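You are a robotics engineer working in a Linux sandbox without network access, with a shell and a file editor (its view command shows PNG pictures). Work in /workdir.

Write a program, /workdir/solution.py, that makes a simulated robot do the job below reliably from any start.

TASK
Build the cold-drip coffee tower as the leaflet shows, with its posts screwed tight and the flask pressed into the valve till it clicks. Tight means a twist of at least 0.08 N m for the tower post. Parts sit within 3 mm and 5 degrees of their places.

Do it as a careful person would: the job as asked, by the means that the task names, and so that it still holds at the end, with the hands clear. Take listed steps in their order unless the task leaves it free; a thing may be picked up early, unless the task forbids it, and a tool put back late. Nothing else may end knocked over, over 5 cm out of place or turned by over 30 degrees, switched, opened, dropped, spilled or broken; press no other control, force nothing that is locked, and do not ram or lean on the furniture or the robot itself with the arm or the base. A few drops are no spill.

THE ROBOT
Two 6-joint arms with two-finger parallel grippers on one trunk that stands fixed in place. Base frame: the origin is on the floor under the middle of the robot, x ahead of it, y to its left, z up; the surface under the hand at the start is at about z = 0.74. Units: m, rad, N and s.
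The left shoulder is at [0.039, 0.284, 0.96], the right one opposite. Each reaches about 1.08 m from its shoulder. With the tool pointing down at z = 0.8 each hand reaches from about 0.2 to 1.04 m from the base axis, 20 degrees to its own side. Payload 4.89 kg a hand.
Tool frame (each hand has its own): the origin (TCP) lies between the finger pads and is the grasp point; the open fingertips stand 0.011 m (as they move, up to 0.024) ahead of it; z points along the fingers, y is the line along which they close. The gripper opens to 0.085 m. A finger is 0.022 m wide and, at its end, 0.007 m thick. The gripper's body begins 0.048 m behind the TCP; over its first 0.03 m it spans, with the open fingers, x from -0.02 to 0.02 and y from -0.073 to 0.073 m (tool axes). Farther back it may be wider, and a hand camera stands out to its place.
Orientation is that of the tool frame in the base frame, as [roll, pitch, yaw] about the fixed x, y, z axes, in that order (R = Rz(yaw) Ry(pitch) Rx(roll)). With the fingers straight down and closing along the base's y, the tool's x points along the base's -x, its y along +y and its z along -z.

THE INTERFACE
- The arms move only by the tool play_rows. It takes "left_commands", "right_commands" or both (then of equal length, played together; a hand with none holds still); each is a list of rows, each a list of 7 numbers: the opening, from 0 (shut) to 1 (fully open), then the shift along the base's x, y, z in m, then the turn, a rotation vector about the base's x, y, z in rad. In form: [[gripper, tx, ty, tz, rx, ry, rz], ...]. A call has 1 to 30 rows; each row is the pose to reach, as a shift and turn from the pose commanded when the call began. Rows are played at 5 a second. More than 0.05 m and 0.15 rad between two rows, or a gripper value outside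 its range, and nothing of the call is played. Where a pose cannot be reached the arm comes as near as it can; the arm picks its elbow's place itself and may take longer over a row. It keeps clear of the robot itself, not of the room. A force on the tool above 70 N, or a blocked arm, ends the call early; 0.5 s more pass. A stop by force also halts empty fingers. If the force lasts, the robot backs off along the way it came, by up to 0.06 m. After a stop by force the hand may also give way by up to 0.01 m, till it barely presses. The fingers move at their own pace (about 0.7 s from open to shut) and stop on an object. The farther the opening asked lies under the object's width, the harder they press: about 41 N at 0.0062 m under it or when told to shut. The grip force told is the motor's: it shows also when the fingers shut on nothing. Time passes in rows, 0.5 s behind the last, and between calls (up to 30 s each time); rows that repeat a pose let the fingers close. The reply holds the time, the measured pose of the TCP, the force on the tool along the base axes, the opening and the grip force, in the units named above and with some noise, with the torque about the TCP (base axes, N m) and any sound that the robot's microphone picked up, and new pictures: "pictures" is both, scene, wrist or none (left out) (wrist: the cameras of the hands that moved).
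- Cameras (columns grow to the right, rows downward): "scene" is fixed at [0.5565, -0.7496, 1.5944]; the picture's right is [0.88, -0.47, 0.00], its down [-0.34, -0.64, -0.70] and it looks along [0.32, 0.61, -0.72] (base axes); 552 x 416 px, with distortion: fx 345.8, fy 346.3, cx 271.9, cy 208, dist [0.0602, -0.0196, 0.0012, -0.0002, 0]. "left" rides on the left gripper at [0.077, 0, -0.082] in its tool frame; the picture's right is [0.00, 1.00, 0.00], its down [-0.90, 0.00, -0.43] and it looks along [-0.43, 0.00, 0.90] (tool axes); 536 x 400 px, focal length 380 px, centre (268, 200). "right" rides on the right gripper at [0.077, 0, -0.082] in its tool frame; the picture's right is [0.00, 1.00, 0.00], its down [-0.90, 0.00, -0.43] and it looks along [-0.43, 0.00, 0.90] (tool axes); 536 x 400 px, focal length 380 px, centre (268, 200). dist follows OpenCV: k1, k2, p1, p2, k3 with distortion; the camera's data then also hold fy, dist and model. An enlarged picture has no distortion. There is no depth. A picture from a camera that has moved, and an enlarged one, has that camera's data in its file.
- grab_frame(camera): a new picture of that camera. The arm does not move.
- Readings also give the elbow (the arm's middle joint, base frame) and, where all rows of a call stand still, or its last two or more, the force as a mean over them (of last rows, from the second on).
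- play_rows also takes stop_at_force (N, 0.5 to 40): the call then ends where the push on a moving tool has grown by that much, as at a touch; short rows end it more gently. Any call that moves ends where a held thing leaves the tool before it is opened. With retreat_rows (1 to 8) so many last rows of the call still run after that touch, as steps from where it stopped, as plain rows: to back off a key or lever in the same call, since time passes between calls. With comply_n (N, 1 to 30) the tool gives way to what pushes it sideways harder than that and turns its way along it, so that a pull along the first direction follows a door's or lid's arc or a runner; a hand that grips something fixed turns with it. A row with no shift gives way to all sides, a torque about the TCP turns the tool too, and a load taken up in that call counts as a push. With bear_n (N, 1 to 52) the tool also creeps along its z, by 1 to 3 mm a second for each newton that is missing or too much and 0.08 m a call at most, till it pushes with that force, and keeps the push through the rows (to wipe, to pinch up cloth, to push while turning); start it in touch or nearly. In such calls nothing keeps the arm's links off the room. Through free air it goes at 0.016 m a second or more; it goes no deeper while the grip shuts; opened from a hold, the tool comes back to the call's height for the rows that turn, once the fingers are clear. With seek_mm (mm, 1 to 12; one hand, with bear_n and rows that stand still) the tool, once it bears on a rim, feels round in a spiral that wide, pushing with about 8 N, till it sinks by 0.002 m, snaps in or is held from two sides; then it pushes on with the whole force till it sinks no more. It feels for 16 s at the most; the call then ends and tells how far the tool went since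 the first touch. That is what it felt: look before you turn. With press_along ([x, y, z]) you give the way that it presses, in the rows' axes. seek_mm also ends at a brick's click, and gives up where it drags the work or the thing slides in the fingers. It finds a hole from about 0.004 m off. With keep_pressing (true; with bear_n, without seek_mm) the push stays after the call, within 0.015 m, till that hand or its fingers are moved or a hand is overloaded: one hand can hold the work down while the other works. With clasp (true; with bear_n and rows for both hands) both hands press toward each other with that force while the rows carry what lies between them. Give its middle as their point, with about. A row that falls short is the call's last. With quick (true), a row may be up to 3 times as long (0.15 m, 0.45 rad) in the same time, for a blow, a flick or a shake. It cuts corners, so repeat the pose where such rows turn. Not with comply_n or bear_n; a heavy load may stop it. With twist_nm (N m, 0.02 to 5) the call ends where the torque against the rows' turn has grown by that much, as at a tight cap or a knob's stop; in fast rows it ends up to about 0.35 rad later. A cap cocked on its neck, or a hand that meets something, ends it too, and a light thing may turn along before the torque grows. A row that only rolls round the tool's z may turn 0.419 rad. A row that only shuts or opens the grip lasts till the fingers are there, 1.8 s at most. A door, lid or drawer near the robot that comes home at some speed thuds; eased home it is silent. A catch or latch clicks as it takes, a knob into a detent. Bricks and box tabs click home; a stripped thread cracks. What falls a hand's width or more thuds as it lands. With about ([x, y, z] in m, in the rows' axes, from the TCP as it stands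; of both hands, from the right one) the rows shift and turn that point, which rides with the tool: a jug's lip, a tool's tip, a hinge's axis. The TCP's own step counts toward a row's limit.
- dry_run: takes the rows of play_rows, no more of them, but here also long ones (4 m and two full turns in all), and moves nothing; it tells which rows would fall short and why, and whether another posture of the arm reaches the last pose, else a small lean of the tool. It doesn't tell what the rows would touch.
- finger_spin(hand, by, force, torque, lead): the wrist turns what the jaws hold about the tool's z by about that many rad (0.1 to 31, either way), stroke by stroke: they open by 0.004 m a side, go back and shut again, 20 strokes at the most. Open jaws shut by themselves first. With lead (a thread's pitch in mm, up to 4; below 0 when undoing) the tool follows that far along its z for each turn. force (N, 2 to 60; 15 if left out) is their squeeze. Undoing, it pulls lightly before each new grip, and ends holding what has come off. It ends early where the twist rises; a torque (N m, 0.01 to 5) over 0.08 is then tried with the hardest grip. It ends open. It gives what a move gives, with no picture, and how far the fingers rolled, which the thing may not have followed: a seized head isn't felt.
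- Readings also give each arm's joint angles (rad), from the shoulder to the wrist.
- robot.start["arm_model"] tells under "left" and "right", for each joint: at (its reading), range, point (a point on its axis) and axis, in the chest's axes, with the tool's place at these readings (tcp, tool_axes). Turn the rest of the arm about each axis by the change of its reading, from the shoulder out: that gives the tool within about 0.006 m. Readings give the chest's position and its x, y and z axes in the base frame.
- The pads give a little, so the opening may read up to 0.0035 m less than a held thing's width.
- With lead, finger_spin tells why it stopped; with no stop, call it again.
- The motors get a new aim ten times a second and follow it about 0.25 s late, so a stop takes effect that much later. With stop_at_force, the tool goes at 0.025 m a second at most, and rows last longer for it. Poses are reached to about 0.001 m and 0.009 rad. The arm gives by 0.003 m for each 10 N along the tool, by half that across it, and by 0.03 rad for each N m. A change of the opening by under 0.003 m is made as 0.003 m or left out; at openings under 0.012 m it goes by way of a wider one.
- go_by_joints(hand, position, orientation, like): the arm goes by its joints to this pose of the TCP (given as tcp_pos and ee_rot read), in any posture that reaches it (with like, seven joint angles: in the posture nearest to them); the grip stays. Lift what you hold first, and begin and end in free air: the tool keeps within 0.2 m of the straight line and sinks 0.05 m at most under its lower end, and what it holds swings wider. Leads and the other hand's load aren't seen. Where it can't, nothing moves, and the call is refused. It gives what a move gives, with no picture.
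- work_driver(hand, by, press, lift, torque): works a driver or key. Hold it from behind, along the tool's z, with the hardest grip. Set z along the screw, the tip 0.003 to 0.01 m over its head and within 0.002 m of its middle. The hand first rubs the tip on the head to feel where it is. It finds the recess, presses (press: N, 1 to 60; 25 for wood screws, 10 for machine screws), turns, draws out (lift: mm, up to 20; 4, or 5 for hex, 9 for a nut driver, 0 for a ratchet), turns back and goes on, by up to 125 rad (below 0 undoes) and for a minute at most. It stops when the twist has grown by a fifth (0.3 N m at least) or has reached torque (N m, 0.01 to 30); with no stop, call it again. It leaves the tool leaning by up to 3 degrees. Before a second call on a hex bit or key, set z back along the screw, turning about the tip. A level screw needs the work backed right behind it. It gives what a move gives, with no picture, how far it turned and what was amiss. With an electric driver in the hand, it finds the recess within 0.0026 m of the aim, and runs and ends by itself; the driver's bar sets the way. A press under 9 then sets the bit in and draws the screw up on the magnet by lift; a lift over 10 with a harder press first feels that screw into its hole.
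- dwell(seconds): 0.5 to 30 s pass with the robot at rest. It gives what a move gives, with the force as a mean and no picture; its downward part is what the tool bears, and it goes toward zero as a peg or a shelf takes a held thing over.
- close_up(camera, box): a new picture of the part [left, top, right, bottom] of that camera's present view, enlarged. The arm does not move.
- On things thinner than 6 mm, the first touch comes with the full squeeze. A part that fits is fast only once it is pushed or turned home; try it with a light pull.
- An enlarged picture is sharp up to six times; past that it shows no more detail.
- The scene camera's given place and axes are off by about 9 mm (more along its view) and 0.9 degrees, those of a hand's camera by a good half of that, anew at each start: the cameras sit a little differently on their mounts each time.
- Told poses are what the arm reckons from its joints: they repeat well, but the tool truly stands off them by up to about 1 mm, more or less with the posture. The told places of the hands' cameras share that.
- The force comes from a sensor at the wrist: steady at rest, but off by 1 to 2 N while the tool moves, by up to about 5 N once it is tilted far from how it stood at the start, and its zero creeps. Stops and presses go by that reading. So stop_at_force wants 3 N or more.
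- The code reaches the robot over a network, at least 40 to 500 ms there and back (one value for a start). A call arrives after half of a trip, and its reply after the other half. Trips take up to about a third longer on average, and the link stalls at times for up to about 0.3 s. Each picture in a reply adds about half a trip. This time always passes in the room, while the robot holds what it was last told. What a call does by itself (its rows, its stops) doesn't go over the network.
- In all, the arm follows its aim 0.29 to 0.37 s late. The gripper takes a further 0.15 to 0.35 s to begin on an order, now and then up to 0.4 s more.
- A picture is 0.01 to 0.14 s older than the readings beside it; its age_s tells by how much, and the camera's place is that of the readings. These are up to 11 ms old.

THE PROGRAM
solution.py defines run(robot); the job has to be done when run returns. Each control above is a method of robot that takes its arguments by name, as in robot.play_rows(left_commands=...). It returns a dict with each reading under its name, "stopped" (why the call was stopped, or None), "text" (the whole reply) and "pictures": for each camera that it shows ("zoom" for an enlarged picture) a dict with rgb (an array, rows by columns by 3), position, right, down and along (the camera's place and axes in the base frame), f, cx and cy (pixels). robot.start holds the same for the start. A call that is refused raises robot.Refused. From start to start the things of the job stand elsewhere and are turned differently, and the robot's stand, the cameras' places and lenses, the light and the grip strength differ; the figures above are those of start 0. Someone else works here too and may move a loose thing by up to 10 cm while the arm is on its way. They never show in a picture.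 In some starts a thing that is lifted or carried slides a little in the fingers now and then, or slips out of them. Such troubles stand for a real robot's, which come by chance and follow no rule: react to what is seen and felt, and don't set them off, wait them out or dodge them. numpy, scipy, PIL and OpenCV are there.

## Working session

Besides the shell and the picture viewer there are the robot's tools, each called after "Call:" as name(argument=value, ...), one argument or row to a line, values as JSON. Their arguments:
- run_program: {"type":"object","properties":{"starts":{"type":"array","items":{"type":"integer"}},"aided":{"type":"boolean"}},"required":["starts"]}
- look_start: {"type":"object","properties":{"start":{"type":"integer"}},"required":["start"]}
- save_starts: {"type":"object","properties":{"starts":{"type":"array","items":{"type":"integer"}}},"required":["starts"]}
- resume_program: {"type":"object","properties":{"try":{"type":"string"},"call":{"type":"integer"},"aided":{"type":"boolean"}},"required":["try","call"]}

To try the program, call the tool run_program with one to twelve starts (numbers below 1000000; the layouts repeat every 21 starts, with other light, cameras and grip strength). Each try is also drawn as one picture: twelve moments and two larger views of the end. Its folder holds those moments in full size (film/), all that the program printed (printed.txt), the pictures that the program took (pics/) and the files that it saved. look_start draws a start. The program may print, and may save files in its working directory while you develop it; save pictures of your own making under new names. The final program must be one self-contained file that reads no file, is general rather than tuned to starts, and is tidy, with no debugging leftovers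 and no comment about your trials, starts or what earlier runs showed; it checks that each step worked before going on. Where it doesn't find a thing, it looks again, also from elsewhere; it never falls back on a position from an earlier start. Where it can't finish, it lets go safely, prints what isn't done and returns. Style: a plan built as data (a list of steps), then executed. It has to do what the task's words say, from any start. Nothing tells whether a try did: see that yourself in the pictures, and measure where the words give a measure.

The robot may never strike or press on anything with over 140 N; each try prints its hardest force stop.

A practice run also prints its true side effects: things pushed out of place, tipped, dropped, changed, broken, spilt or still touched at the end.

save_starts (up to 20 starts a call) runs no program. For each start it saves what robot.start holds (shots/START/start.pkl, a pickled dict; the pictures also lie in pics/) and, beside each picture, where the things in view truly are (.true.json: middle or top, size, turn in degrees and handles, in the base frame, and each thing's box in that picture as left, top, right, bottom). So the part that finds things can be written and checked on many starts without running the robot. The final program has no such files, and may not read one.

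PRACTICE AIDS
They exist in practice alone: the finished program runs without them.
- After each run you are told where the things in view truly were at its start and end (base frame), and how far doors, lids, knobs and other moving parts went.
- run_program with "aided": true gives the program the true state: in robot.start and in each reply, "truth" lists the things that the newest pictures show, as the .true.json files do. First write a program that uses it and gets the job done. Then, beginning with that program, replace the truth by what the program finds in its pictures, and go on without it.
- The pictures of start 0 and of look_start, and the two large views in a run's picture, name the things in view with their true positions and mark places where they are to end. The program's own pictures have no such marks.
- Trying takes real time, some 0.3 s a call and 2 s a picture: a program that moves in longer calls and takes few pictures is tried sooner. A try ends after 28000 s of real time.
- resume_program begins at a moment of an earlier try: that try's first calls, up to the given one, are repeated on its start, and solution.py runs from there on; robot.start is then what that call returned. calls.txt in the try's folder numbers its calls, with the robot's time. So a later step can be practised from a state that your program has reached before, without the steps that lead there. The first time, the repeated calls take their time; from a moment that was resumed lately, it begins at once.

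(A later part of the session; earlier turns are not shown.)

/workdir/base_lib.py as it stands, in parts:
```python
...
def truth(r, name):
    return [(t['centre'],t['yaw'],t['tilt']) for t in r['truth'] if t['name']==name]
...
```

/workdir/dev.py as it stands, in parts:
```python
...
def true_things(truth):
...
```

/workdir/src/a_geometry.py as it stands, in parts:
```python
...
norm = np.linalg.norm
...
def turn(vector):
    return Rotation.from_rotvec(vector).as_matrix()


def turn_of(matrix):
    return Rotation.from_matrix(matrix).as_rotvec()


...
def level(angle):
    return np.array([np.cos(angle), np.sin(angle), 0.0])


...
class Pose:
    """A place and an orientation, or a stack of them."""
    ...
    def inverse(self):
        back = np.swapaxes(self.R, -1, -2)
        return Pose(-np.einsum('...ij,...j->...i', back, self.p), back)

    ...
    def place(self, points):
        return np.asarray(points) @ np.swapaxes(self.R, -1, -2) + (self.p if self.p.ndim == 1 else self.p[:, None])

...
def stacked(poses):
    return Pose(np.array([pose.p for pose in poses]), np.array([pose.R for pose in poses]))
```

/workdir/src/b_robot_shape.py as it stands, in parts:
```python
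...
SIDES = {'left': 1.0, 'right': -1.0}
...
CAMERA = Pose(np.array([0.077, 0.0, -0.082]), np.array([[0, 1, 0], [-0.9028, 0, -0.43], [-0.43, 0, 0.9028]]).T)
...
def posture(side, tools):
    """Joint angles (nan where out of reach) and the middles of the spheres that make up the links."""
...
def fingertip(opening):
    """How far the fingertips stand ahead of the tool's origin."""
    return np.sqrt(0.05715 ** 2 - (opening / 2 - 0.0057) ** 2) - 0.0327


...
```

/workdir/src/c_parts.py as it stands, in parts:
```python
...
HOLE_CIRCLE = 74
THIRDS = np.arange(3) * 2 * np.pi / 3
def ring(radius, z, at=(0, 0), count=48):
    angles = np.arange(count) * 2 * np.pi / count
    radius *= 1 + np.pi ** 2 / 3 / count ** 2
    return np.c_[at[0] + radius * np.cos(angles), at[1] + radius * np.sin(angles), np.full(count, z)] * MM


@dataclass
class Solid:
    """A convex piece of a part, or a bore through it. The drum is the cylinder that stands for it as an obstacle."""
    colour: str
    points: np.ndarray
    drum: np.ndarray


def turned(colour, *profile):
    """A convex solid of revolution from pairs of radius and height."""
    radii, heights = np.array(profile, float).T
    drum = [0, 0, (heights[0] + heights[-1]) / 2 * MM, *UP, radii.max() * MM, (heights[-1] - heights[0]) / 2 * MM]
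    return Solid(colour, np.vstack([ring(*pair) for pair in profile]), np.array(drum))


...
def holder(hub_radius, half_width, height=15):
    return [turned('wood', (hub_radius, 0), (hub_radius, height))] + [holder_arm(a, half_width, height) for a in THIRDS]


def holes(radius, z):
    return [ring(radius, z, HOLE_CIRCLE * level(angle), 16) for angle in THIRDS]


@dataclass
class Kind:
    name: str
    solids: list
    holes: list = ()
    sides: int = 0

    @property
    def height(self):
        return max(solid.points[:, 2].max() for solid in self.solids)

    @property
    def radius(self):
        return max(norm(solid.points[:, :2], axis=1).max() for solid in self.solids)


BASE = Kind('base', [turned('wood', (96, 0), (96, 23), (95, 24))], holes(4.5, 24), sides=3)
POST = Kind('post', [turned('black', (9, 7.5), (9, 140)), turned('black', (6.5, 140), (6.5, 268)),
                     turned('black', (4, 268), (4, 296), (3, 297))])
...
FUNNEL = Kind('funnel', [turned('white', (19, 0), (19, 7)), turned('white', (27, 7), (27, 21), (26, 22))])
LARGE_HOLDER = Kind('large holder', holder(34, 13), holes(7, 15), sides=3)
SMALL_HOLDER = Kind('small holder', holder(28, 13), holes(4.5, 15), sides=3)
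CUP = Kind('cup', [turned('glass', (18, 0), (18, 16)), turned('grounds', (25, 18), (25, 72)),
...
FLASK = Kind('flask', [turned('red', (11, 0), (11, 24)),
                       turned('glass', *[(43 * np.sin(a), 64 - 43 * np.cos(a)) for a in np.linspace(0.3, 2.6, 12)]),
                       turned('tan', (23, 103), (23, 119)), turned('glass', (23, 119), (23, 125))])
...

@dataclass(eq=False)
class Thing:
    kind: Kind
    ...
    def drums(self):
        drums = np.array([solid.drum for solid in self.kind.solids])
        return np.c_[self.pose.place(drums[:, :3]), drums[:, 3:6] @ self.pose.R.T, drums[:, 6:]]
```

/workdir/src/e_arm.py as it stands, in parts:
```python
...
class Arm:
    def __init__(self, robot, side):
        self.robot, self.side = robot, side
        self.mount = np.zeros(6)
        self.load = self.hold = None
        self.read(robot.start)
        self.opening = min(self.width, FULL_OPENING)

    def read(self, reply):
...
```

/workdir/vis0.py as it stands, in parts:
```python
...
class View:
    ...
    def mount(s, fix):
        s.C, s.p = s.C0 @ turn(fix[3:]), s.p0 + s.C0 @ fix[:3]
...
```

View /workdir/v/a.png

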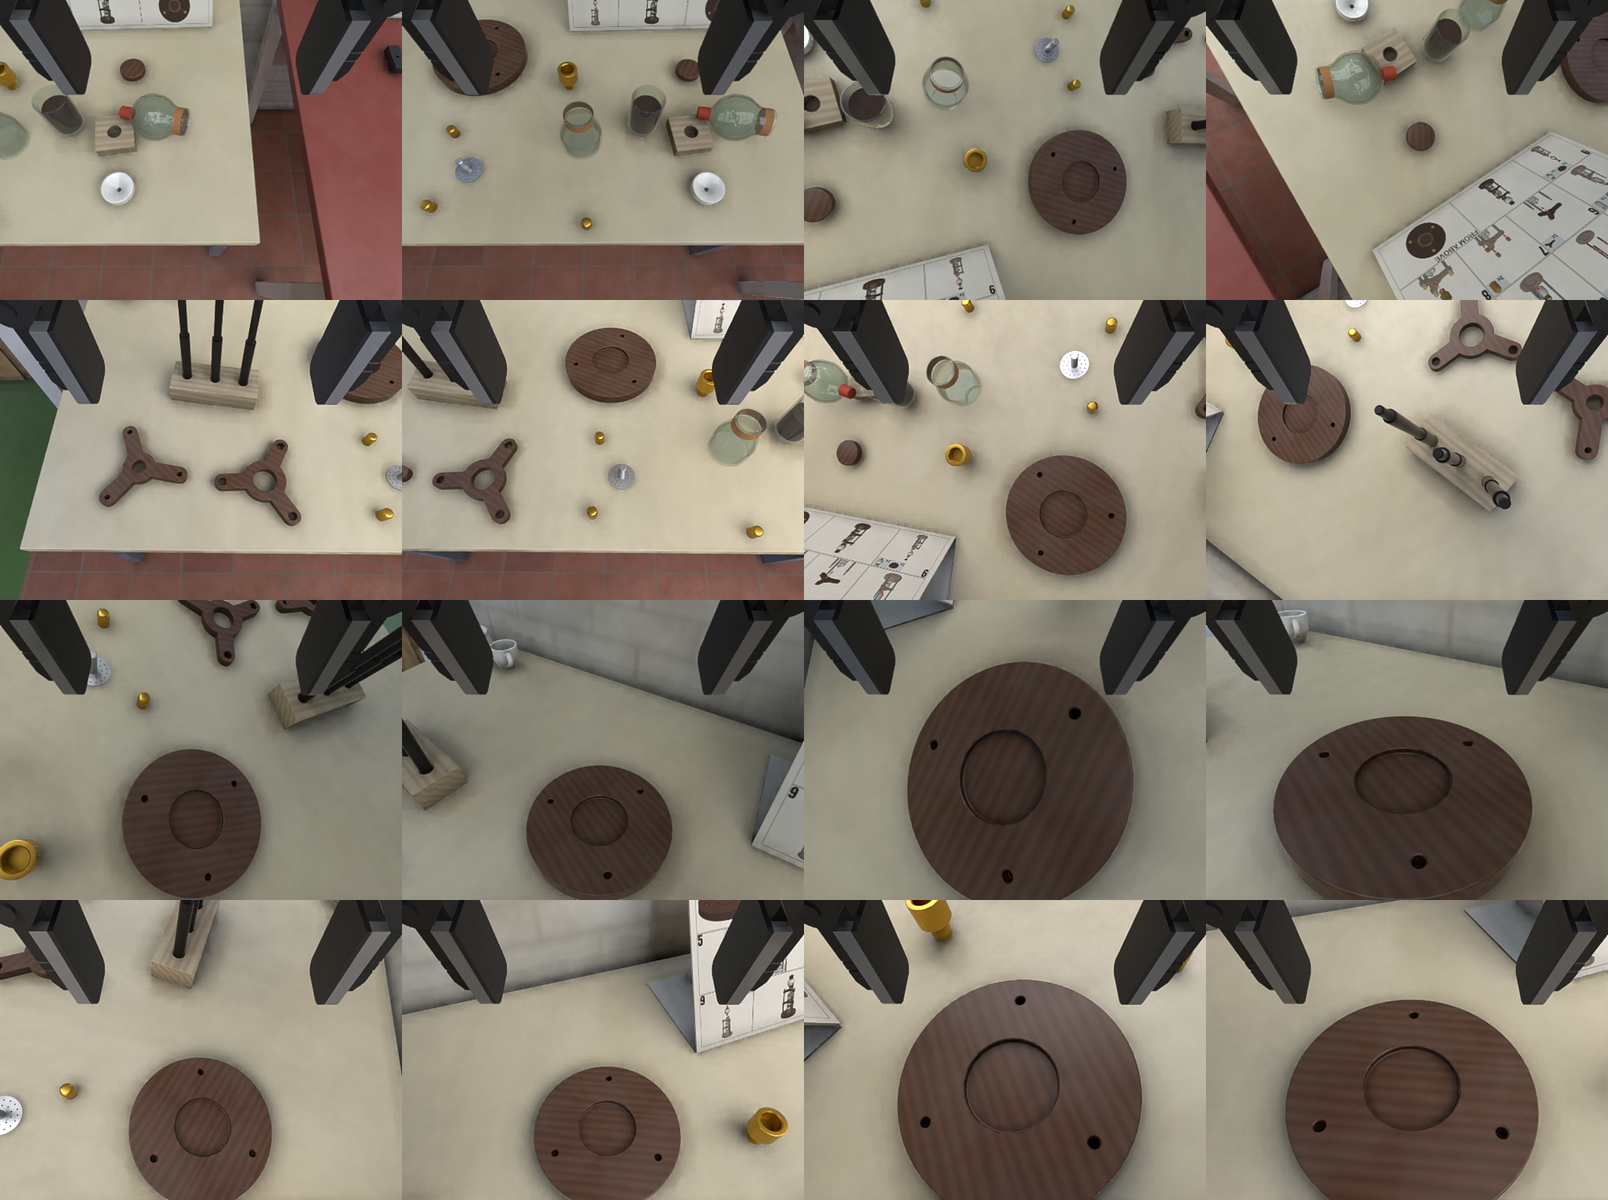

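```bash
cd /workdir && cat > lib.py <<'E'
import glob
for f in sorted(glob.glob('/workdir/src/*.py')): exec(compile(open(f).read(),f,'exec'))
exec(open('/workdir/dev.py').read())
np.set_printoptions(suppress=True,linewidth=160,precision=3)
E
cat > col.py <<'E'
exec(open('lib.py').read())
import json
def proj(pic,P):
    d=(P-pic['position'])@np.array([pic['right'],pic['down'],pic['along']]).T
    return pic['f']*d[:,:2]/d[:,2:]+[pic['cx']-.5,pic['cy']-.5]
data=[]
for i in range(20):
    s=pickle.load(open(f'shots/{i}/start.pkl','rb')); tr=json.load(open(f'shots/{i}/pics/000_scene.true.json'))['things']
    for n in SIDES:
        data.append((f'{i}{n[0]}',s['pictures'][n],json.load(open(f'shots/{i}/pics/000_{n}.true.json'))['things']))
tr=pickle.load(open('runs/014_start3/truth.pkl','rb'))
for f in sorted(glob.glob('runs/014_start3/*_*_*.pkl')): data.append((f.split('/')[-1][:7],pickle.load(open(f,'rb'))['pic'],tr))
S={}
for name,pic,tr in data:
    L=np.log(cv2.GaussianBlur(pic['rgb'].astype(np.float32),(0,0),1)+8)
    F=np.dstack([L.mean(2),L[...,0]-L[...,1],L[...,2]-L[...,1]])
    m=np.zeros(L.shape[:2],np.uint8); g=np.array([[x,y,.74] for x in np.arange(.6,1.0,.01) for y in np.arange(-.45,.55,.01)])
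    uv=proj(pic,g).round().astype(int); ok=(uv>=0).all(1)&(uv<[536,270]).all(1); T=np.median(F[uv[ok,1],uv[ok,0]],0)
    if name[0] in 'lr' or int(name[:-1])<6: print(name,T.round(2),end='; ')
    F-=T
    for t in true_things(tr):
        for so in t.kind.solids:
            m=np.zeros(L.shape[:2],np.uint8); P=t.pose.place(so.points)
            if ((P-pic['position'])@pic['along']).min()<0.05: continue
            cv2.fillConvexPoly(m,cv2.convexHull(proj(pic,P).round().astype(np.int32)),1); m=cv2.erode(m,np.ones((9,9))); m[270:]=0
            if m.sum()>20: S.setdefault((t.kind.name,so.colour),[]).append(F[m>0][::max(1,m.sum()//100)])
print()
for k,v in S.items():
    a=np.vstack(v); print(k,len(v),*[np.percentile(a[:,j],[10,30,50,70,90]).round(2) for j in range(3)])
import matplotlib
E
python3 col.py
```

```text
0l [ 5.08  0.06 -0.15]; 0r [ 4.97  0.06 -0.16]; 1l [ 5.    0.08 -0.15]; 1r [ 4.85  0.04 -0.17]; 2l [ 4.99  0.05 -0.17]; 2r [ 4.98  0.04 -0.15]; 3l [ 5.31  0.05 -0.12]; 3r [ 5.06  0.03 -0.14]; 4l [ 5.03  0.04 -0.1 ]; 4r [ 4.91  0.06 -0.15]; 5l [ 5.01  0.09 -0.14]; 5r [ 4.79  0.07 -0.17]; left_0_ [ 5.23  0.04 -0.12]; left_1_ [ 5.22  0.05 -0.13]; left_2_ [ 5.16  0.05 -0.13]; left_3_ [ 5.07  0.05 -0.12]; left_4_ [ 5.17  0.04 -0.12]; left_5_ [ 5.1   0.05 -0.13]; left_6_ [ 5.19  0.05 -0.11]; left_7_ [ 4.51  0.17 -0.11]; left_8_ [ 4.4   0.22 -0.14]; left_9_ [ 4.44  0.22 -0.11]; right_0 [ 5.12  0.03 -0.13]; right_1 [ 5.06  0.03 -0.14]; right_2 [ 4.98  0.03 -0.12]; right_3 [ 5.08  0.03 -0.14]; right_4 [ 4.88  0.02 -0.11]; right_5 [ 4.8   0.03 -0.12]; right_6 [ 4.92  0.03 -0.12]; right_7 [ 4.06  0.21 -0.12]; right_8 [ 4.67  0.05 -0.11]; right_9 [ 4.15  0.16 -0.1 ]; 
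('base', 'wood') 50 [-1.09 -0.87 -0.81 -0.75 -0.28] [0.04 0.18 0.2  0.22 0.24] [-0.09 -0.04 -0.02 -0.    0.03]
('large holder', 'wood') 87 [-1.05 -0.87 -0.82 -0.77 -0.58] [0.02 0.16 0.2  0.21 0.23] [-0.06 -0.04 -0.02 -0.    0.02]
('carafe', 'glass') 47 [-0.4  -0.27 -0.23 -0.19 -0.12] [-0.08 -0.07 -0.06 -0.03  0.02] [-0.06 -0.04 -0.02 -0.01  0.01]
('valve', 'brass') 33 [-1.15 -0.75 -0.66 -0.54 -0.34] [0.16 0.2  0.22 0.24 0.31] [-1.12 -0.86 -0.78 -0.68 -0.45]
('finial', 'brass') 54 [-0.77 -0.65 -0.52 -0.3  -0.06] [0.03 0.12 0.16 0.2  0.24] [-0.87 -0.74 -0.63 -0.43 -0.06]
('carafe', 'tan') 17 [-0.67 -0.41 -0.28 -0.2  -0.13] [-0.05 -0.03 -0.02  0.1   0.27] [-0.25 -0.1  -0.04 -0.02 -0.  ]
('funnel', 'white') 46 [-0.    0.13  0.2   0.26  0.36] [-0.07 -0.06 -0.06 -0.05 -0.05] [0.11 0.13 0.14 0.14 0.15]
('spreader', 'steel') 23 [-0.35 -0.24 -0.18 -0.11  0.15] [-0.08 -0.06 -0.05 -0.04 -0.02] [0.09 0.12 0.14 0.16 0.19]
('flask', 'red') 16 [-0.8  -0.68 -0.62 -0.54 -0.44] [0.02 0.24 0.39 0.62 0.75] [-0.15 -0.09 -0.01  0.02  0.06]
('flask', 'glass') 29 [-0.52 -0.37 -0.29 -0.2  -0.06] [-0.1  -0.08 -0.04 -0.01  0.14] [-0.05 -0.02 -0.01  0.01  0.04]
('flask', 'tan') 13 [-0.58 -0.44 -0.33 -0.26 -0.13] [-0.06  0.03  0.17  0.25  0.27] [-0.25 -0.22 -0.13 -0.03  0.01]
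('small holder', 'wood') 63 [-1.16 -0.85 -0.77 -0.72 -0.65] [0.1  0.14 0.16 0.19 0.22] [-0.06  0.02  0.05  0.08  0.13]
('cup', 'glass') 47 [-1.02 -0.94 -0.83 -0.68 -0.4 ] [-0.03 -0.    0.01  0.04  0.12] [-0.    0.02  0.04  0.06  0.09]
('cup', 'grounds') 24 [-1.03 -0.97 -0.91 -0.81 -0.53] [-0.01  0.01  0.03  0.09  0.14] [0.01 0.03 0.05 0.07 0.1 ]
('lid', 'wood') 24 [-0.9  -0.81 -0.76 -0.71 -0.62] [0.15 0.19 0.21 0.22 0.24] [-0.05 -0.03 -0.01  0.01  0.04]
('post', 'black') 15 [-1.38 -1.15 -0.87 -0.65 -0.4 ] [-0.01  0.    0.01  0.02  0.04] [-0.02  0.    0.03  0.05  0.11]Traceback (most recent call last):
  File "/workdir/col.py", line 30, in <module>
    import matplotlib
ModuleNotFoundError: No module named 'matplotlib'
```

```bash
cd /workdir && python3 - <<'E'
s=open('src/c_parts.py').read()
s=s.replace('''def holes(radius, z):
    return [ring(radius, z, HOLE_CIRCLE * level(angle), 16) for angle in THIRDS]


''','''def hole(angle, radius, z):
    return Solid('hole', ring(radius, z, HOLE_CIRCLE * level(angle), 24), None)


def rod(radius, low, high):
    return [(radius, z) for z in np.linspace(low, high, 6)]


''')
s=s.replace("    holes: list = ()\n","")
s=s.replace("(95, 24))], holes(4.5, 24), sides=3)","(95, 24))] + [hole(a, 4.5, 24) for a in THIRDS], sides=3)")
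s=s.replace("holes(7, 15), ","").replace("holes(4.5, 15), ","")
s=s.replace("turned('black', (9, 7.5), (9, 140)), turned('black', (6.5, 140), (6.5, 268))","turned('black', *rod(9, 7.5, 140)), turned('black', *rod(6.5, 140, 268))")
s=s.replace("[solid.drum for solid in self.kind.solids])","[solid.drum for solid in self.kind.solids if solid.drum is not None])")
s=s.replace("holder(34, 13)","holder(34, 14)").replace("holder(28, 13)","holder(28, 14)")
s=s.replace('"""A convex piece of a part, or a bore through it. The drum is the cylinder that stands for it as an obstacle."""','"""A convex piece of a part. The drum is the cylinder that stands for it as an obstacle."""')
s=s.replace("@dataclass\nclass Kind","@dataclass(eq=False)\nclass Kind")
open('src/c_parts.py','w').write(s)
s=open('src/e_arm.py').read()
s=s.replace("        self.mount = np.zeros(6)\n","        self.mount, self.table_tint = Pose(np.zeros(3)), None\n")
open('src/e_arm.py','w').write(s)
E
cat > src/d_vision.py <<'E'
# ---------------------------------------------------------------- pictures

# Lowest and highest log brightness, red less green and blue less green, each beside the table's own.
COLOURS = {
    'table': [(-0.7, 0.3), (-0.022, 0.03), (-0.05, 0.04)],
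    'wood': [(-1.35, -0.45), (0.1, 0.3), (-0.1, 0.16)],
    'hole': [(-3.0, -1.05), (-0.1, 0.3), (-0.2, 0.25)],
    'black': [(-3.0, -0.6), (-0.06, 0.06), (-0.05, 0.2)],
    'grounds': [(-1.5, -0.65), (-0.04, 0.15), (-0.03, 0.15)],
    'glass': [(-0.6, -0.06), (-0.16, -0.045), (-0.09, 0.06)],
    'tan': [(-0.95, -0.1), (0.1, 0.4), (-0.35, -0.08)],
    'red': [(-1.1, -0.2), (0.42, 1.1), (-0.2, 0.15)],
    'brass': [(-1.4, 0.2), (0.0, 0.45), (-1.6, -0.35)],
    'white': [(-0.45, 0.7), (-0.1, -0.02), (0.085, 0.2)],
    'steel': [(-0.55, 0.7), (-0.12, 0.0), (0.08, 0.28)],
}
COLOUR_BLUR = np.array([0.15, 0.02, 0.03])
CONTRAST = np.array([1.0, 2.0, 1.5])


def likeness(tones, colour):
    low, high = np.array(COLOURS[colour]).T
    return np.exp(-((np.maximum(0, np.maximum(low - tones, tones - high)) / COLOUR_BLUR) ** 2).sum(-1))


class View:
    """A picture of a hand camera, with its colours told beside the table's."""

    def __init__(self, arm, picture):
        self.arm, self.tool, self.width = arm, arm.pose, arm.width
        axes = Rotation.from_matrix(np.array([picture['right'], picture['down'], picture['along']]).T)
        self.told = Pose(np.array(picture['position'], float), axes.as_matrix())
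        self.focal, self.centre = picture['f'], np.array([picture['cx'], picture['cy']]) - 0.5
        self.size = np.array(picture['rgb'].shape[1::-1])
        red, green, blue = cv2.split(np.log(cv2.GaussianBlur(picture['rgb'].astype(np.float32), (0, 0), 0.7) + 8))
        self.tones = np.dstack([(red + green + blue) / 3, red - green, blue - green])
        if arm.table_tint is None:
            arm.table_tint = np.median(self.tones[90:280, 130:-130, 1:], axis=(0, 1))
        self.tones[..., 1:] -= arm.table_tint
        bare = (np.abs(self.tones[..., 1:]) < 0.03).all(-1) & (self.tones[..., 0] > 4.2)
        self.tones[..., 0] -= np.median(self.tones[bare, 0]) if bare.sum() > 2000 else 4.9

    @property
    def camera(self):
        return self.told @ self.arm.mount

    def project(self, points):
        local = self.camera.inverse().place(points)
        return self.focal * local[:, :2] / np.maximum(local[:, 2:], 1e-3) + self.centre

    def rays(self, pixels):
        return np.c_[(np.atleast_2d(pixels) - self.centre) / self.focal, np.ones(np.size(pixels) // 2)] @ self.camera.R.T

    def at_height(self, pixels, z):
        rays, eye = self.rays(pixels), self.camera.p
        return eye + rays * (z - eye[2]) / np.minimum(rays[:, 2:], -1e-3)

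    def shows(self, points):
        """Which points lie inside the picture and not behind the fingers."""
        pixels = self.project(points)
        inside = (pixels > 4).all(1) & (pixels < self.size - 5).all(1)
        eye = self.tool.inverse().place(self.camera.p)
        rays = self.tool.inverse().place(points) - eye
        with np.errstate(divide='ignore'):
            leave = np.minimum((fingertip(self.width) + 0.002 - eye[2]) / rays[:, 2], (0.013 + eye[0]) / np.abs(rays[:, 0]))
        last = eye + rays * np.minimum(leave, 1)[:, None]
        enter = eye + rays * ((eye[0] - 0.013) / np.abs(rays[:, 0]).clip(1e-6))[:, None]
        blocked = (last[:, 0] < 0.013) & (np.abs(last[:, 1]) > self.width / 2 - 0.001)
        return inside & ~(blocked & (np.abs(enter[:, 1]) < self.width / 2 + 0.012 + 0.7 * np.abs(enter[:, 2] - 0.02)))

    def hull(self, thing, solid):
        """The corners of a solid's outline, as points of the part and as pixels."""
        points = solid.points[self.camera.inverse().place(thing.pose.place(solid.points))[:, 2] > 0.025]
        if len(points) < 3:
            return np.zeros((0, 3)), np.zeros((0, 2))
        pixels = self.project(thing.pose.place(points))
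        corners = cv2.convexHull(pixels.astype(np.float32), returnPoints=False)[:, 0]
        return points[corners], pixels[corners]

    def cover(self, things, grow=0):
        """The pixels that these things take up."""
        mask = np.zeros(self.size[::-1], np.uint8)
        for thing in things:
            for solid in thing.kind.solids:
                pixels = self.hull(thing, solid)[1]
                if len(pixels):
                    cv2.fillConvexPoly(mask, (pixels * 8).round().astype(np.int32), 1, shift=3)
        return cv2.dilate(mask, np.ones((2 * grow + 1,) * 2)) > 0

    def outline(self, thing, others):
        """Points of the part on its visible outline, with normals and colours, and the share that is visible."""
        hulls = [(other, solid, *self.hull(other, solid)) for other in {thing, *others} for solid in other.kind.solids]
        hulls = [hull for hull in hulls if len(hull[2]) > 2]
        found, whole = [], 0
        for _, solid, corners, pixels in [hull for hull in hulls if hull[0] is thing]:
            sides = np.roll(pixels, -1, 0) - pixels
            ends = np.r_[0, np.cumsum(norm(sides, axis=1))]
            along = np.linspace(0, ends[-1], int(np.clip(ends[-1] / 4, 20, 150)), endpoint=False) + 1e-3
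            side = np.searchsorted(ends, along) - 1
            share = ((along - ends[side]) / (ends[side + 1] - ends[side]))[:, None]
            points = corners[side] * (1 - share) + np.roll(corners, -1, 0)[side] * share
            placed = thing.pose.place(points)
            spots, outer, clear = self.project(placed), np.ones(len(points), bool), self.shows(placed)
            for other, piece, _, border in hulls:
                if piece is solid and other is thing or piece.colour == 'hole':
                    continue
                over = overlapped(spots, border)
                if piece.colour == 'glass' and other is thing and solid.colour != 'glass' or not over.any():
                    continue
                if piece.colour != solid.colour:
                    over &= placed[:, 2] < other.pose.place(piece.points)[:, 2].max() - 0.001
                outer, clear = outer & ~(over & (other is thing)), clear & ~over
            normals = sides[side, ::-1] * [1, -1] / norm(sides[side], axis=1)[:, None]
            found.append((points[clear], normals[clear], solid.colour))
            whole += outer.sum()
        return found, sum(len(points) for points, _, _ in found) / max(whole, 1)

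    def edges(self, spots, normals, colour, reach):
        """Where the colour ends along each normal, and how clear that edge is."""
        offsets = np.arange(-reach - 3, reach + 3.1, 0.5)
        across = np.array([-1, 0, 1])[:, None, None, None] * (normals[:, None, ::-1] * [1, -1])
        grid = (spots[:, None] + offsets[:, None] * normals[:, None] + across).astype(np.float32)
        tones = np.mean([cv2.remap(self.tones, line, None, cv2.INTER_LINEAR, borderMode=cv2.BORDER_REPLICATE)
                         for line in grid], 0)
        slope = norm(gaussian_filter1d(tones, 1.0, axis=1, order=1) * CONTRAST, axis=2)
        match = likeness(tones, colour)
        ending = np.maximum(match[:, 1:-11], match[:, 3:-9]) * (1 - 0.6 * match[:, 10:-2])
        peak = (slope[:, 6:-6] >= slope[:, 5:-7]) & (slope[:, 6:-6] >= slope[:, 7:-5])
        merit = peak * np.sqrt(slope[:, 6:-6]) * (0.15 + ending) / (1 + 0.5 * (offsets[6:-6] / reach) ** 2)
        best, rows = merit.argmax(1), np.arange(len(spots))
        before, here, after = (slope[rows, best + k] for k in (5, 6, 7))
        found = offsets[best + 6] + 0.25 * np.clip((before - after) / (before + after - 2 * here - 1e-9), -2, 2)
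        return spots + found[:, None] * normals, peak[rows, best] * np.minimum(here / 0.02, 1) * (0.15 + 0.85 * ending[rows, best])


def overlapped(spots, border, margin=2.0):
    """Which pixels lie in or close to a convex polygon."""
    if (spots.min(0) > border.max(0) + margin).any() or (spots.max(0) < border.min(0) - margin).any():
        return np.zeros(len(spots), bool)
    normals = (np.roll(border, -1, 0) - border)[:, ::-1] * [1, -1]
    normals /= norm(normals, axis=1)[:, None] + 1e-9
    return (spots @ normals.T - (border * normals).sum(1)).max(1) < margin


# ---------------------------------------------------------------- fitting parts to their outlines

ON_TABLE = np.array([0.02, 0.02, 1e-6, 1e-6, 1e-6, 0.3])
MOUNT_SPREAD = np.array([0.004] * 3 + [0.007] * 3)


@dataclass
class Match:
    """The share of the outline that was in view, and the share of that which lay on an edge of the right colour."""
    seen: float
    support: float

    def __bool__(self):
        return bool(self.seen > 0.2 and self.support > 0.5)


def fit(things, views, others=(), spread=ON_TABLE, about=None, reaches=(8, 4, 2), calibrate=False):
    """Moves the things as one body, by about the spread (shift and turn in the frame `about`), onto their edges."""
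    about = about or Pose(things[0].pose.p)
    prior = 1 / np.r_[spread, MOUNT_SPREAD if calibrate else [1e-9] * 6] ** 2
    moved, match = np.zeros(12), Match(0, 0)
    for reach in reaches:
        marks, seen = [], []
        for view in views:
            for thing in things:
                pieces, share = view.outline(thing, [*things, *others])
                seen.append(share)
                marks += [(view, thing, points, normals,
                           *view.edges(view.project(thing.pose.place(points)), normals, colour, reach))
                          for points, normals, colour in pieces if len(points)]
        if not marks:
            return Match(0, 0)
        quality = np.concatenate([mark[5] for mark in marks])
        for scale in (reach, reach / 2, reach / 3, reach / 4):
            misses, slopes = map(np.concatenate, zip(*[misfit(*mark[:5], about) for mark in marks]))
            weights = quality / (1 + (misses / scale) ** 2)
            step = -np.linalg.solve(slopes.T @ (slopes * weights[:, None]) + np.diag(prior),
                                    slopes.T @ (weights * misses) + prior * moved)
            moved += step
            change = about @ Pose(step[:3], turn(step[3:6])) @ about.inverse()
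            for thing in things:
                thing.pose = change @ thing.pose
            if calibrate:
                views[0].arm.mount = views[0].arm.mount @ Pose(step[6:9], turn(step[9:]))
        match = Match(max(seen), np.mean((np.abs(misses) < 1.5) & (quality > 0.35)))
    return match


def misfit(view, thing, points, normals, edges, about):
    """The pixels by which the points miss their edges, and how that changes as the thing or the camera moves."""
    placed, camera = thing.pose.place(points), view.camera
    local = camera.inverse().place(placed)
    flat = local[:, :2] / local[:, 2:]
    slope = np.c_[normals, -(normals * flat).sum(1)] * view.focal / local[:, 2:]
    pull = slope @ camera.R.T @ about.R
    misses = ((view.focal * flat + view.centre - edges) * normals).sum(1)
    return misses, np.c_[pull, np.cross(about.inverse().place(placed), pull), -slope, -np.cross(local, slope)]
E
cat >> dev.py <<'E'
class FakeArm:
    def __init__(s, side): s.side=side; s.mount=Pose(np.zeros(3)); s.table_tint=None
def load_views(pattern, arms=None):
    import glob
    arms = arms or {s:FakeArm(s) for s in SIDES}; out=[]
    for f in sorted(glob.glob(pattern)):
        d=pickle.load(open(f,'rb')); a=arms[d['side']]; a.pose=Pose(d['tcp'],d['R']); a.width=d['width']
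        v=View(a,d['pic']); v.rgb=d['pic']['rgb']; v.name=f.split('/')[-1][:-4]; v.data=d; out.append(v)
    return out
def overlay(view, things, others=(), scale=2, reach=2, crop=None):
    im=cv2.resize(view.rgb,None,fx=scale,fy=scale,interpolation=cv2.INTER_CUBIC); allp=[]
    for t in things:
        for P,N,c in view.outline(t,[*things,*others])[0]:
            if not len(P): continue
            uv=view.project(t.pose.place(P)); q,g=view.edges(uv,N,c,reach); allp.append(uv)
            for a,b,k in zip(uv,q,g):
                ok=k>0.35 and norm(a-b)<1.5
                cv2.circle(im,tuple((((a+.5)*scale-.5)*8).round().astype(int)),8,(0,255,0) if ok else (255,0,255),-1,shift=3)
    if crop and allp:
        c=(np.vstack(allp).min(0)+np.vstack(allp).max(0))/2*scale
        im=cv2.getRectSubPix(im,(crop,crop),tuple(map(float,c.round())))
    return im[::-1,::-1]
def sheet(ims, cols, name='v/a.png'):
    h=max(i.shape[0] for i in ims); w=max(i.shape[1] for i in ims); M=np.zeros(((len(ims)+cols-1)//cols*h,cols*w,3),np.uint8)
    for k,i in enumerate(ims): M[k//cols*h:k//cols*h+i.shape[0],k%cols*w:k%cols*w+i.shape[1]]=i
    cv2.imwrite(name,M[...,::-1])
E
cat > t.py <<'E'
exec(open('lib.py').read())
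V=load_views('runs/014_start3/*_*_*.pkl'); tr=pickle.load(open('runs/014_start3/truth.pkl','rb'))
for mode in ('told','tcp'):
  for side in SIDES:
    W=[v for v in V if v.arm.side==side]; W[0].arm.mount=Pose(np.zeros(3))
    if mode=='tcp':
        for v in W: v.told=v.tool@Pose(CAMERA.p,Rotation.from_matrix(CAMERA.R).as_matrix())
    T=true_things(tr); base=T[0]; p0=base.pose.p.copy(); t=time.time()
    m=fit([base],W,T,reaches=(16,12,8,4,2,2),calibrate=True)
    a=W[0].arm; print(mode,side,m,(base.pose.p-p0)*1000,np.degrees(base.pose.yaw),a.mount.p*1000,np.degrees(turn_of(a.mount.R)),time.time()-t)
    keepb=base.pose
    for v in W:
        base.pose=keepb; m=fit([base],[v],T,reaches=(4,2))
        if m.seen>0.3: print('   ',v.name,round(m.seen,2),round(m.support,2),((base.pose.p-keepb.p)*1000)[:2].round(2),np.degrees(base.pose.yaw-keepb.yaw).round(2))
    base.pose=keepb; E=[]
    for th in T[1:]:
        p0=th.pose.p.copy(); m=fit([th],W,T)
        if m.seen>0.5 and th.kind is not FLASK: E.append((th.pose.p-p0)[:2]*1000); 
        if mode=='told':print('  ',th.kind.name,round(m.seen,2),round(m.support,2),((th.pose.p-p0)*1000)[:2].round(1))
    print('  mean',np.mean(E,0),'std',np.std(E,0))
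    if mode=='told' and side=='right': sheet([overlay(v,T,scale=1.5) for v in (W[1],W[2],W[4],W[7])],2)
E
python3 t.py
```

```text
told left Match(seen=np.float64(1.0), support=np.float64(0.8394980184940555)) [-0.311 -1.571 -0.   ] -20.543076345104918 [ 1.026  3.455 -0.345] [-0.342  0.61  -0.319] 0.8877110481262207
    left_1_survey 1.0 0.84 [ 2.19 -0.18] -0.04
    left_2_survey 1.0 0.99 [ 0.15 -0.01] -0.03
    left_3_survey 0.68 0.75 [ 0.33 -2.61] 2.65
    left_4_cal 0.88 0.89 [ 0.33 -0.47] 0.02
    left_5_cal 0.85 0.85 [ 0.16 -0.  ] -0.05
    left_6_cal 0.87 0.99 [0.29 0.12] 0.02
    left_7_cal 0.84 0.94 [-0.25 -0.16] 0.03
    left_8_cal 0.82 0.73 [-0.15  0.1 ] -0.02
    left_9_cal 0.84 0.79 [-0.04  0.1 ] 0.01
   finial 1.0 0.93 [-0.7 -2. ]
   finial 1.0 0.95 [-0.4 -2.1]
   finial 1.0 0.91 [ 0.4 -3. ]
   large holder 1.0 0.83 [ 0.3 -1.8]
   small holder 1.0 1.0 [ 0.2 -1.3]
   carafe 1.0 0.51 [-0.6 -4.5]
   funnel 0 0 [0. 0.]
   cup 0.67 0.41 [ 0.  -2.3]
   spreader 1.0 1.0 [-0.5 -2.1]
   valve 1.0 0.96 [-0.2 -2.7]
   lid 1.0 1.0 [-0.2 -1.8]
   post 1.0 0.84 [-0.5 -1.5]
   post 0.96 0.84 [-0.5 -1.1]
   post 0.98 0.82 [-0.3 -1.5]
   flask 0.11 0.33 [-1.5 -4.6]
  mean [-0.215 -2.152] std [0.345 0.852]
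told right Match(seen=np.float64(1.0), support=np.float64(0.8482014388489209)) [ 0.918  0.492 -0.   ] -20.6125241869979 [-2.524  1.448 -0.2  ] [ 0.817 -0.317  0.109] 0.8586444854736328
    right_1_survey 0.45 0.97 [1.8  1.37] -1.59
    right_2_survey 1.0 0.89 [0.26 0.76] -0.36
    right_4_cal 0.95 0.93 [ 0.29 -0.16] 0.12
    right_5_cal 0.9 0.76 [ 0.04 -0.2 ] -0.17
    right_6_cal 0.96 0.95 [ 0.11 -0.2 ] -0.07
    right_7_cal 0.89 0.83 [0.02 0.11] 0.13
    right_8_cal 0.83 0.73 [-0.02 -0.02] -0.07
    right_9_cal 0.9 0.84 [-0.19  0.05] -0.1
   finial 1.0 0.98 [0.1 1.1]
   finial 1.0 0.88 [0.5 0.6]
   finial 1.0 1.0 [1.6 0.1]
   large holder 0.62 0.86 [0.2 1.4]
   small holder 0.17 1.0 [1.2 2.9]
   carafe 1.0 0.47 [ 0.8 -0.4]
   funnel 1.0 0.87 [ 0.9 -0.3]
   cup 1.0 0.57 [1.2 0.1]
   spreader 1.0 0.99 [0.9 0.7]
   valve 1.0 0.8 [ 0.7 -0.2]
   lid 1.0 1.0 [ 0.7 -0.1]
   post 0 0 [0. 0.]
   post 0 0 [8.2 6. ]
   post 0.12 0.4 [1.9 6.1]
   flask 1.0 0.55 [-0.1 -2.3]
  mean [0.755 0.285] std [0.425 0.573]
tcp left Match(seen=np.float64(1.0), support=np.float64(0.8312458800263678)) [-0.264 -0.314 -0.   ] -20.634930437942543 [1.754 2.131 0.389] [-0.514  0.514 -0.328] 0.8684940338134766
    left_1_survey 1.0 0.84 [1.56 0.72] -0.03
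    left_2_survey 1.0 0.99 [0.19 0.34] -0.1
    left_3_survey 0.7 0.66 [-0.83 -2.3 ] 0.94
    left_4_cal 0.88 0.89 [-0.16 -0.25] 0.13
    left_5_cal 0.85 0.84 [0.15 0.29] -0.06
    left_6_cal 0.87 1.0 [0.14 0.94] -0.17
    left_7_cal 0.84 0.93 [ 0.17 -0.22] -0.03
    left_8_cal 0.82 0.73 [-0.05 -0.26] -0.14
    left_9_cal 0.84 0.79 [-0.07  0.16] 0.18
  mean [-0.571 -0.503] std [0.619 0.7  ]
tcp right Match(seen=np.float64(1.0), support=np.float64(0.8262436914203316)) [ 0.168  0.115 -0.   ] -20.77531135200164 [-2.465  1.962 -0.403] [ 0.814 -0.3    0.223] 0.8258194923400879
    right_1_survey 0.44 1.0 [3.04 2.29] -1.21
    right_2_survey 1.0 0.91 [0.3  1.44] -0.39
    right_4_cal 0.95 0.94 [-0.03  0.17] 0.15
    right_5_cal 0.9 0.77 [-0.19  0.28] -0.15
    right_6_cal 0.96 0.94 [-0.11  0.33] -0.17
    right_7_cal 0.88 0.84 [-0.06 -0.15] 0.17
    right_8_cal 0.83 0.72 [0.31 0.08] -0.11
    right_9_cal 0.9 0.84 [ 0.03 -0.13] -0.12
  mean [-0.169  1.039] std [0.602 0.721]
```

View /workdir/v/a.png

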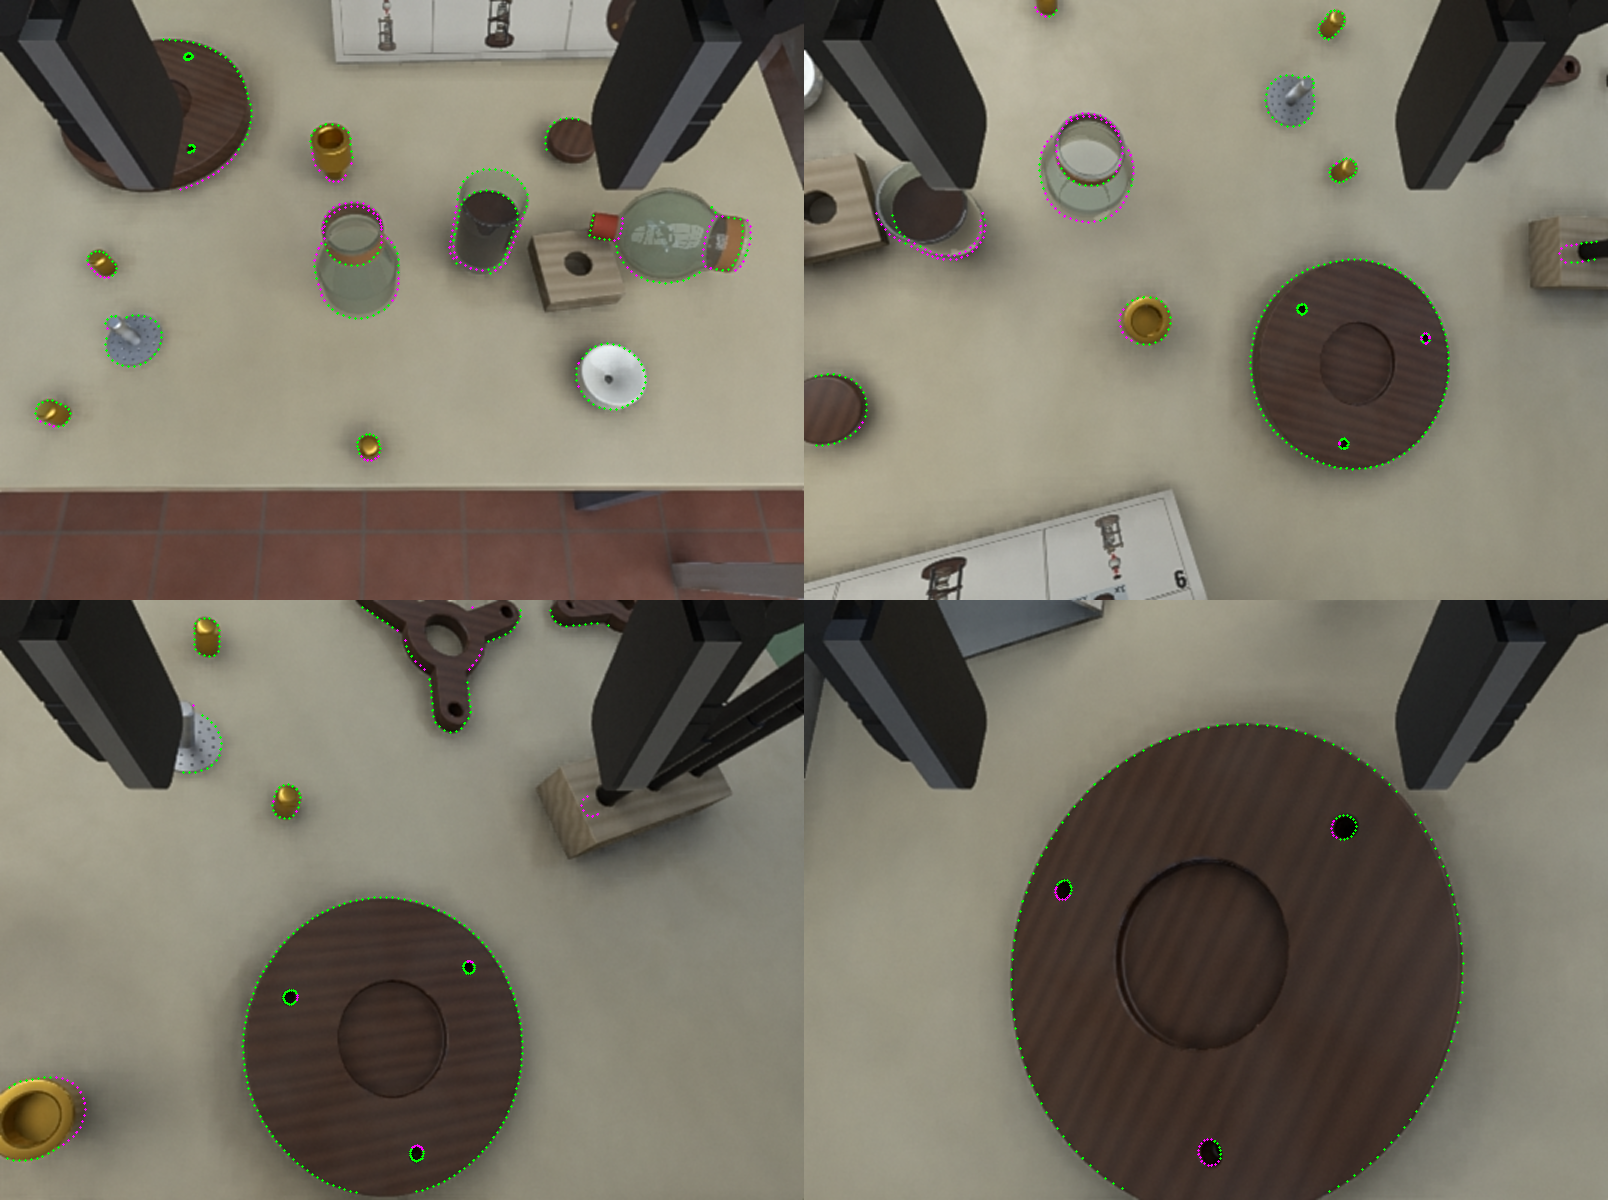

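```bash
cd /workdir && cat > t.py <<'E'
exec(open('lib.py').read())
V=load_views('runs/014_start3/*_*_*.pkl')
C=Pose(CAMERA.p,Rotation.from_matrix(CAMERA.R).as_matrix())
for v in V:
    D=v.told@C.inverse(); q=posture(v.arm.side,stacked([v.tool]))[0][0]
    print(v.name.ljust(15),'tcp',(v.tool.p*1000).round(1),'cam-derived minus told',((D.p-v.tool.p)*1000).round(1),'rot mrad',(turn_of(D.R@v.tool.R.T)*1000).round(1),'q',q.round(2))
E
python3 t.py; python3 - <<'E'
import pickle,numpy as np
s=pickle.load(open('/workdir/shots/3/start.pkl','rb')); print(s['arm_model']['right'])
E
```

```text
left_0_survey   tcp [ 570.5  450.2 1140.4] cam-derived minus told [-0.4 -1.  -0.8] rot mrad [-1. -4.  2.] q [-0.32  0.    1.57  1.57  1.57 -0.33]
left_1_survey   tcp [ 569.4  129.5 1140.1] cam-derived minus told [ 0.4 -0.9 -0.7] rot mrad [-3.6 -1.8 -0.3] q [0.29 0.19 1.37 1.56 1.57 0.29]
left_2_survey   tcp [ 819.8   99.7 1140.1] cam-derived minus told [-0.3 -1.4 -1.4] rot mrad [-1.2 -0.4  1.8] q [ 0.22  0.56  1.02  2.03  1.52 -2.71]
left_3_survey   tcp [ 840.3  420.5 1140.1] cam-derived minus told [-0.3 -1.6 -1. ] rot mrad [-0.7 -1.3  1.9] q [-0.2   0.44  1.21  2.09  1.48 -2.78]
left_4_cal      tcp [ 873.1  141.2 1058. ] cam-derived minus told [-0.3 -1.  -0.8] rot mrad [-0.9 -2.6 -0. ] q [0.16 0.82 0.69 1.71 1.54 1.84]
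left_5_cal      tcp [ 873.7  141.5 1058.6] cam-derived minus told [-0.  -1.7 -0.9] rot mrad [-0.1 -1.4  0.8] q [ 0.16  0.82  0.68  1.7   1.54 -0.16]
left_6_cal      tcp [ 873.6  141.2 1057.2] cam-derived minus told [-0.1 -1.5 -1. ] rot mrad [-3.3 -0.6  1.9] q [ 0.16  0.83  0.68  1.7   1.54 -2.17]
left_7_cal      tcp [905.6 130.3 892.3] cam-derived minus told [-0.4 -1.4 -1.6] rot mrad [-0.5 -1.7  0.7] q [ 0.17  0.98  0.81  1.99  1.54 -2.15]
left_8_cal      tcp [905.8 130.2 890.8] cam-derived minus told [-0.2 -0.7 -0.7] rot mrad [ 0.5 -0.2  1.6] q [ 0.17  0.99  0.81  1.99  1.53 -0.16]
left_9_cal      tcp [905.7 131.2 891.6] cam-derived minus told [-0.5 -1.4 -1. ] rot mrad [-0.5 -2.4 -0.2] q [0.17 0.99 0.8  1.98 1.53 1.84]
right_0_survey  tcp [ 569.9 -450.4 1139.8] cam-derived minus told [0.4 0.6 0.1] rot mrad [-3.9 -2.4  1.1] q [-0.33  0.    1.58  1.58  1.57 -0.33]
right_1_survey  tcp [ 570.4 -128.7 1140.2] cam-derived minus told [0.6 0.  0.1] rot mrad [-2.2 -1.2  0.6] q [0.29 0.19 1.37 1.56 1.57 0.29]
right_2_survey  tcp [ 820.6 -100.2 1140. ] cam-derived minus told [-0.1  0.   0.3] rot mrad [-1.2 -1.  -0.9] q [ 0.22  0.56  1.03  2.03  1.51 -2.72]
right_3_survey  tcp [ 839.8 -420.  1140. ] cam-derived minus told [ 0.9  0.2 -0.1] rot mrad [-1.3 -0.9  0.4] q [-0.2   0.44  1.21  2.09  1.49 -2.78]
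right_4_cal     tcp [ 842.8   68.3 1045. ] cam-derived minus told [ 0.4 -0.1  0.2] rot mrad [-0.  -0.3  0.6] q [ 0.4   0.94  0.56  1.85  1.52 -2.15]
right_5_cal     tcp [ 842.4   67.1 1046.2] cam-derived minus told [0.5 0.6 0.2] rot mrad [-1.1 -2.1  1.9] q [ 0.4   0.94  0.56  1.85  1.52 -0.15]
right_6_cal     tcp [ 842.8   67.3 1045.7] cam-derived minus told [ 0.8 -0.1  0.6] rot mrad [-2.5 -1.8  2.4] q [0.4  0.94 0.56 1.85 1.51 1.85]
right_7_cal     tcp [877.   88.8 878.2] cam-derived minus told [0.6 0.3 0.3] rot mrad [-0.9 -2.  -0. ] q [0.4  1.08 0.8  2.36 1.49 1.86]
right_8_cal     tcp [877.3  89.3 878. ] cam-derived minus told [0.2 0.4 0.4] rot mrad [ 0.5 -1.3  1.6] q [ 0.4   1.08  0.8   2.38  1.49 -0.14]
right_9_cal     tcp [877.1  88.7 878.3] cam-derived minus told [-0.1  0.6  0.3] rot mrad [-0.7 -0.3  0.8] q [ 0.4   1.08  0.8   2.37  1.49 -2.13]
{'at': [0.20211, 0.03438, 0.0, 1.62211, 1.65754, 1.56992, 0.20281], 'range': [[-2.96706, 2.96706], [-1.65806, 1.95477], [0.0, 0.0], [0.03491, 2.86234], [-1.15192, 4.76475], [-2.96706, 2.96706], [-3.05433, 3.05433]], 'point': [[0.06, -0.42, 0.0], [0.0323, -0.2848, 0.0], [0.0323, -0.2848, 0.0], [0.0729, -0.4102, 0.4247], [0.4555, -0.3318, 0.3912], [0.43, -0.2074, 0.3912], [0.5281, -0.1872, 0.2913]], 'axis': [[0.0, 0.0, 1.0], [-0.2007, 0.9797, 0.0], [0.0, 0.0, 0.0], [-0.2007, 0.9797, 0.0], [0.2007, -0.9797, 0.0], [-0.9797, -0.2007, -0.0011], [0.0009, 0.0011, -1.0]], 'slides': [False, False, False, False, False, False, False], 'tcp': [0.5282, -0.1871, 0.1493], 'tool_axes': [[-1.0, 0.0008, -0.0009], [0.0008, 1.0, 0.0011], [0.0009, 0.0011, -1.0]]}
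```

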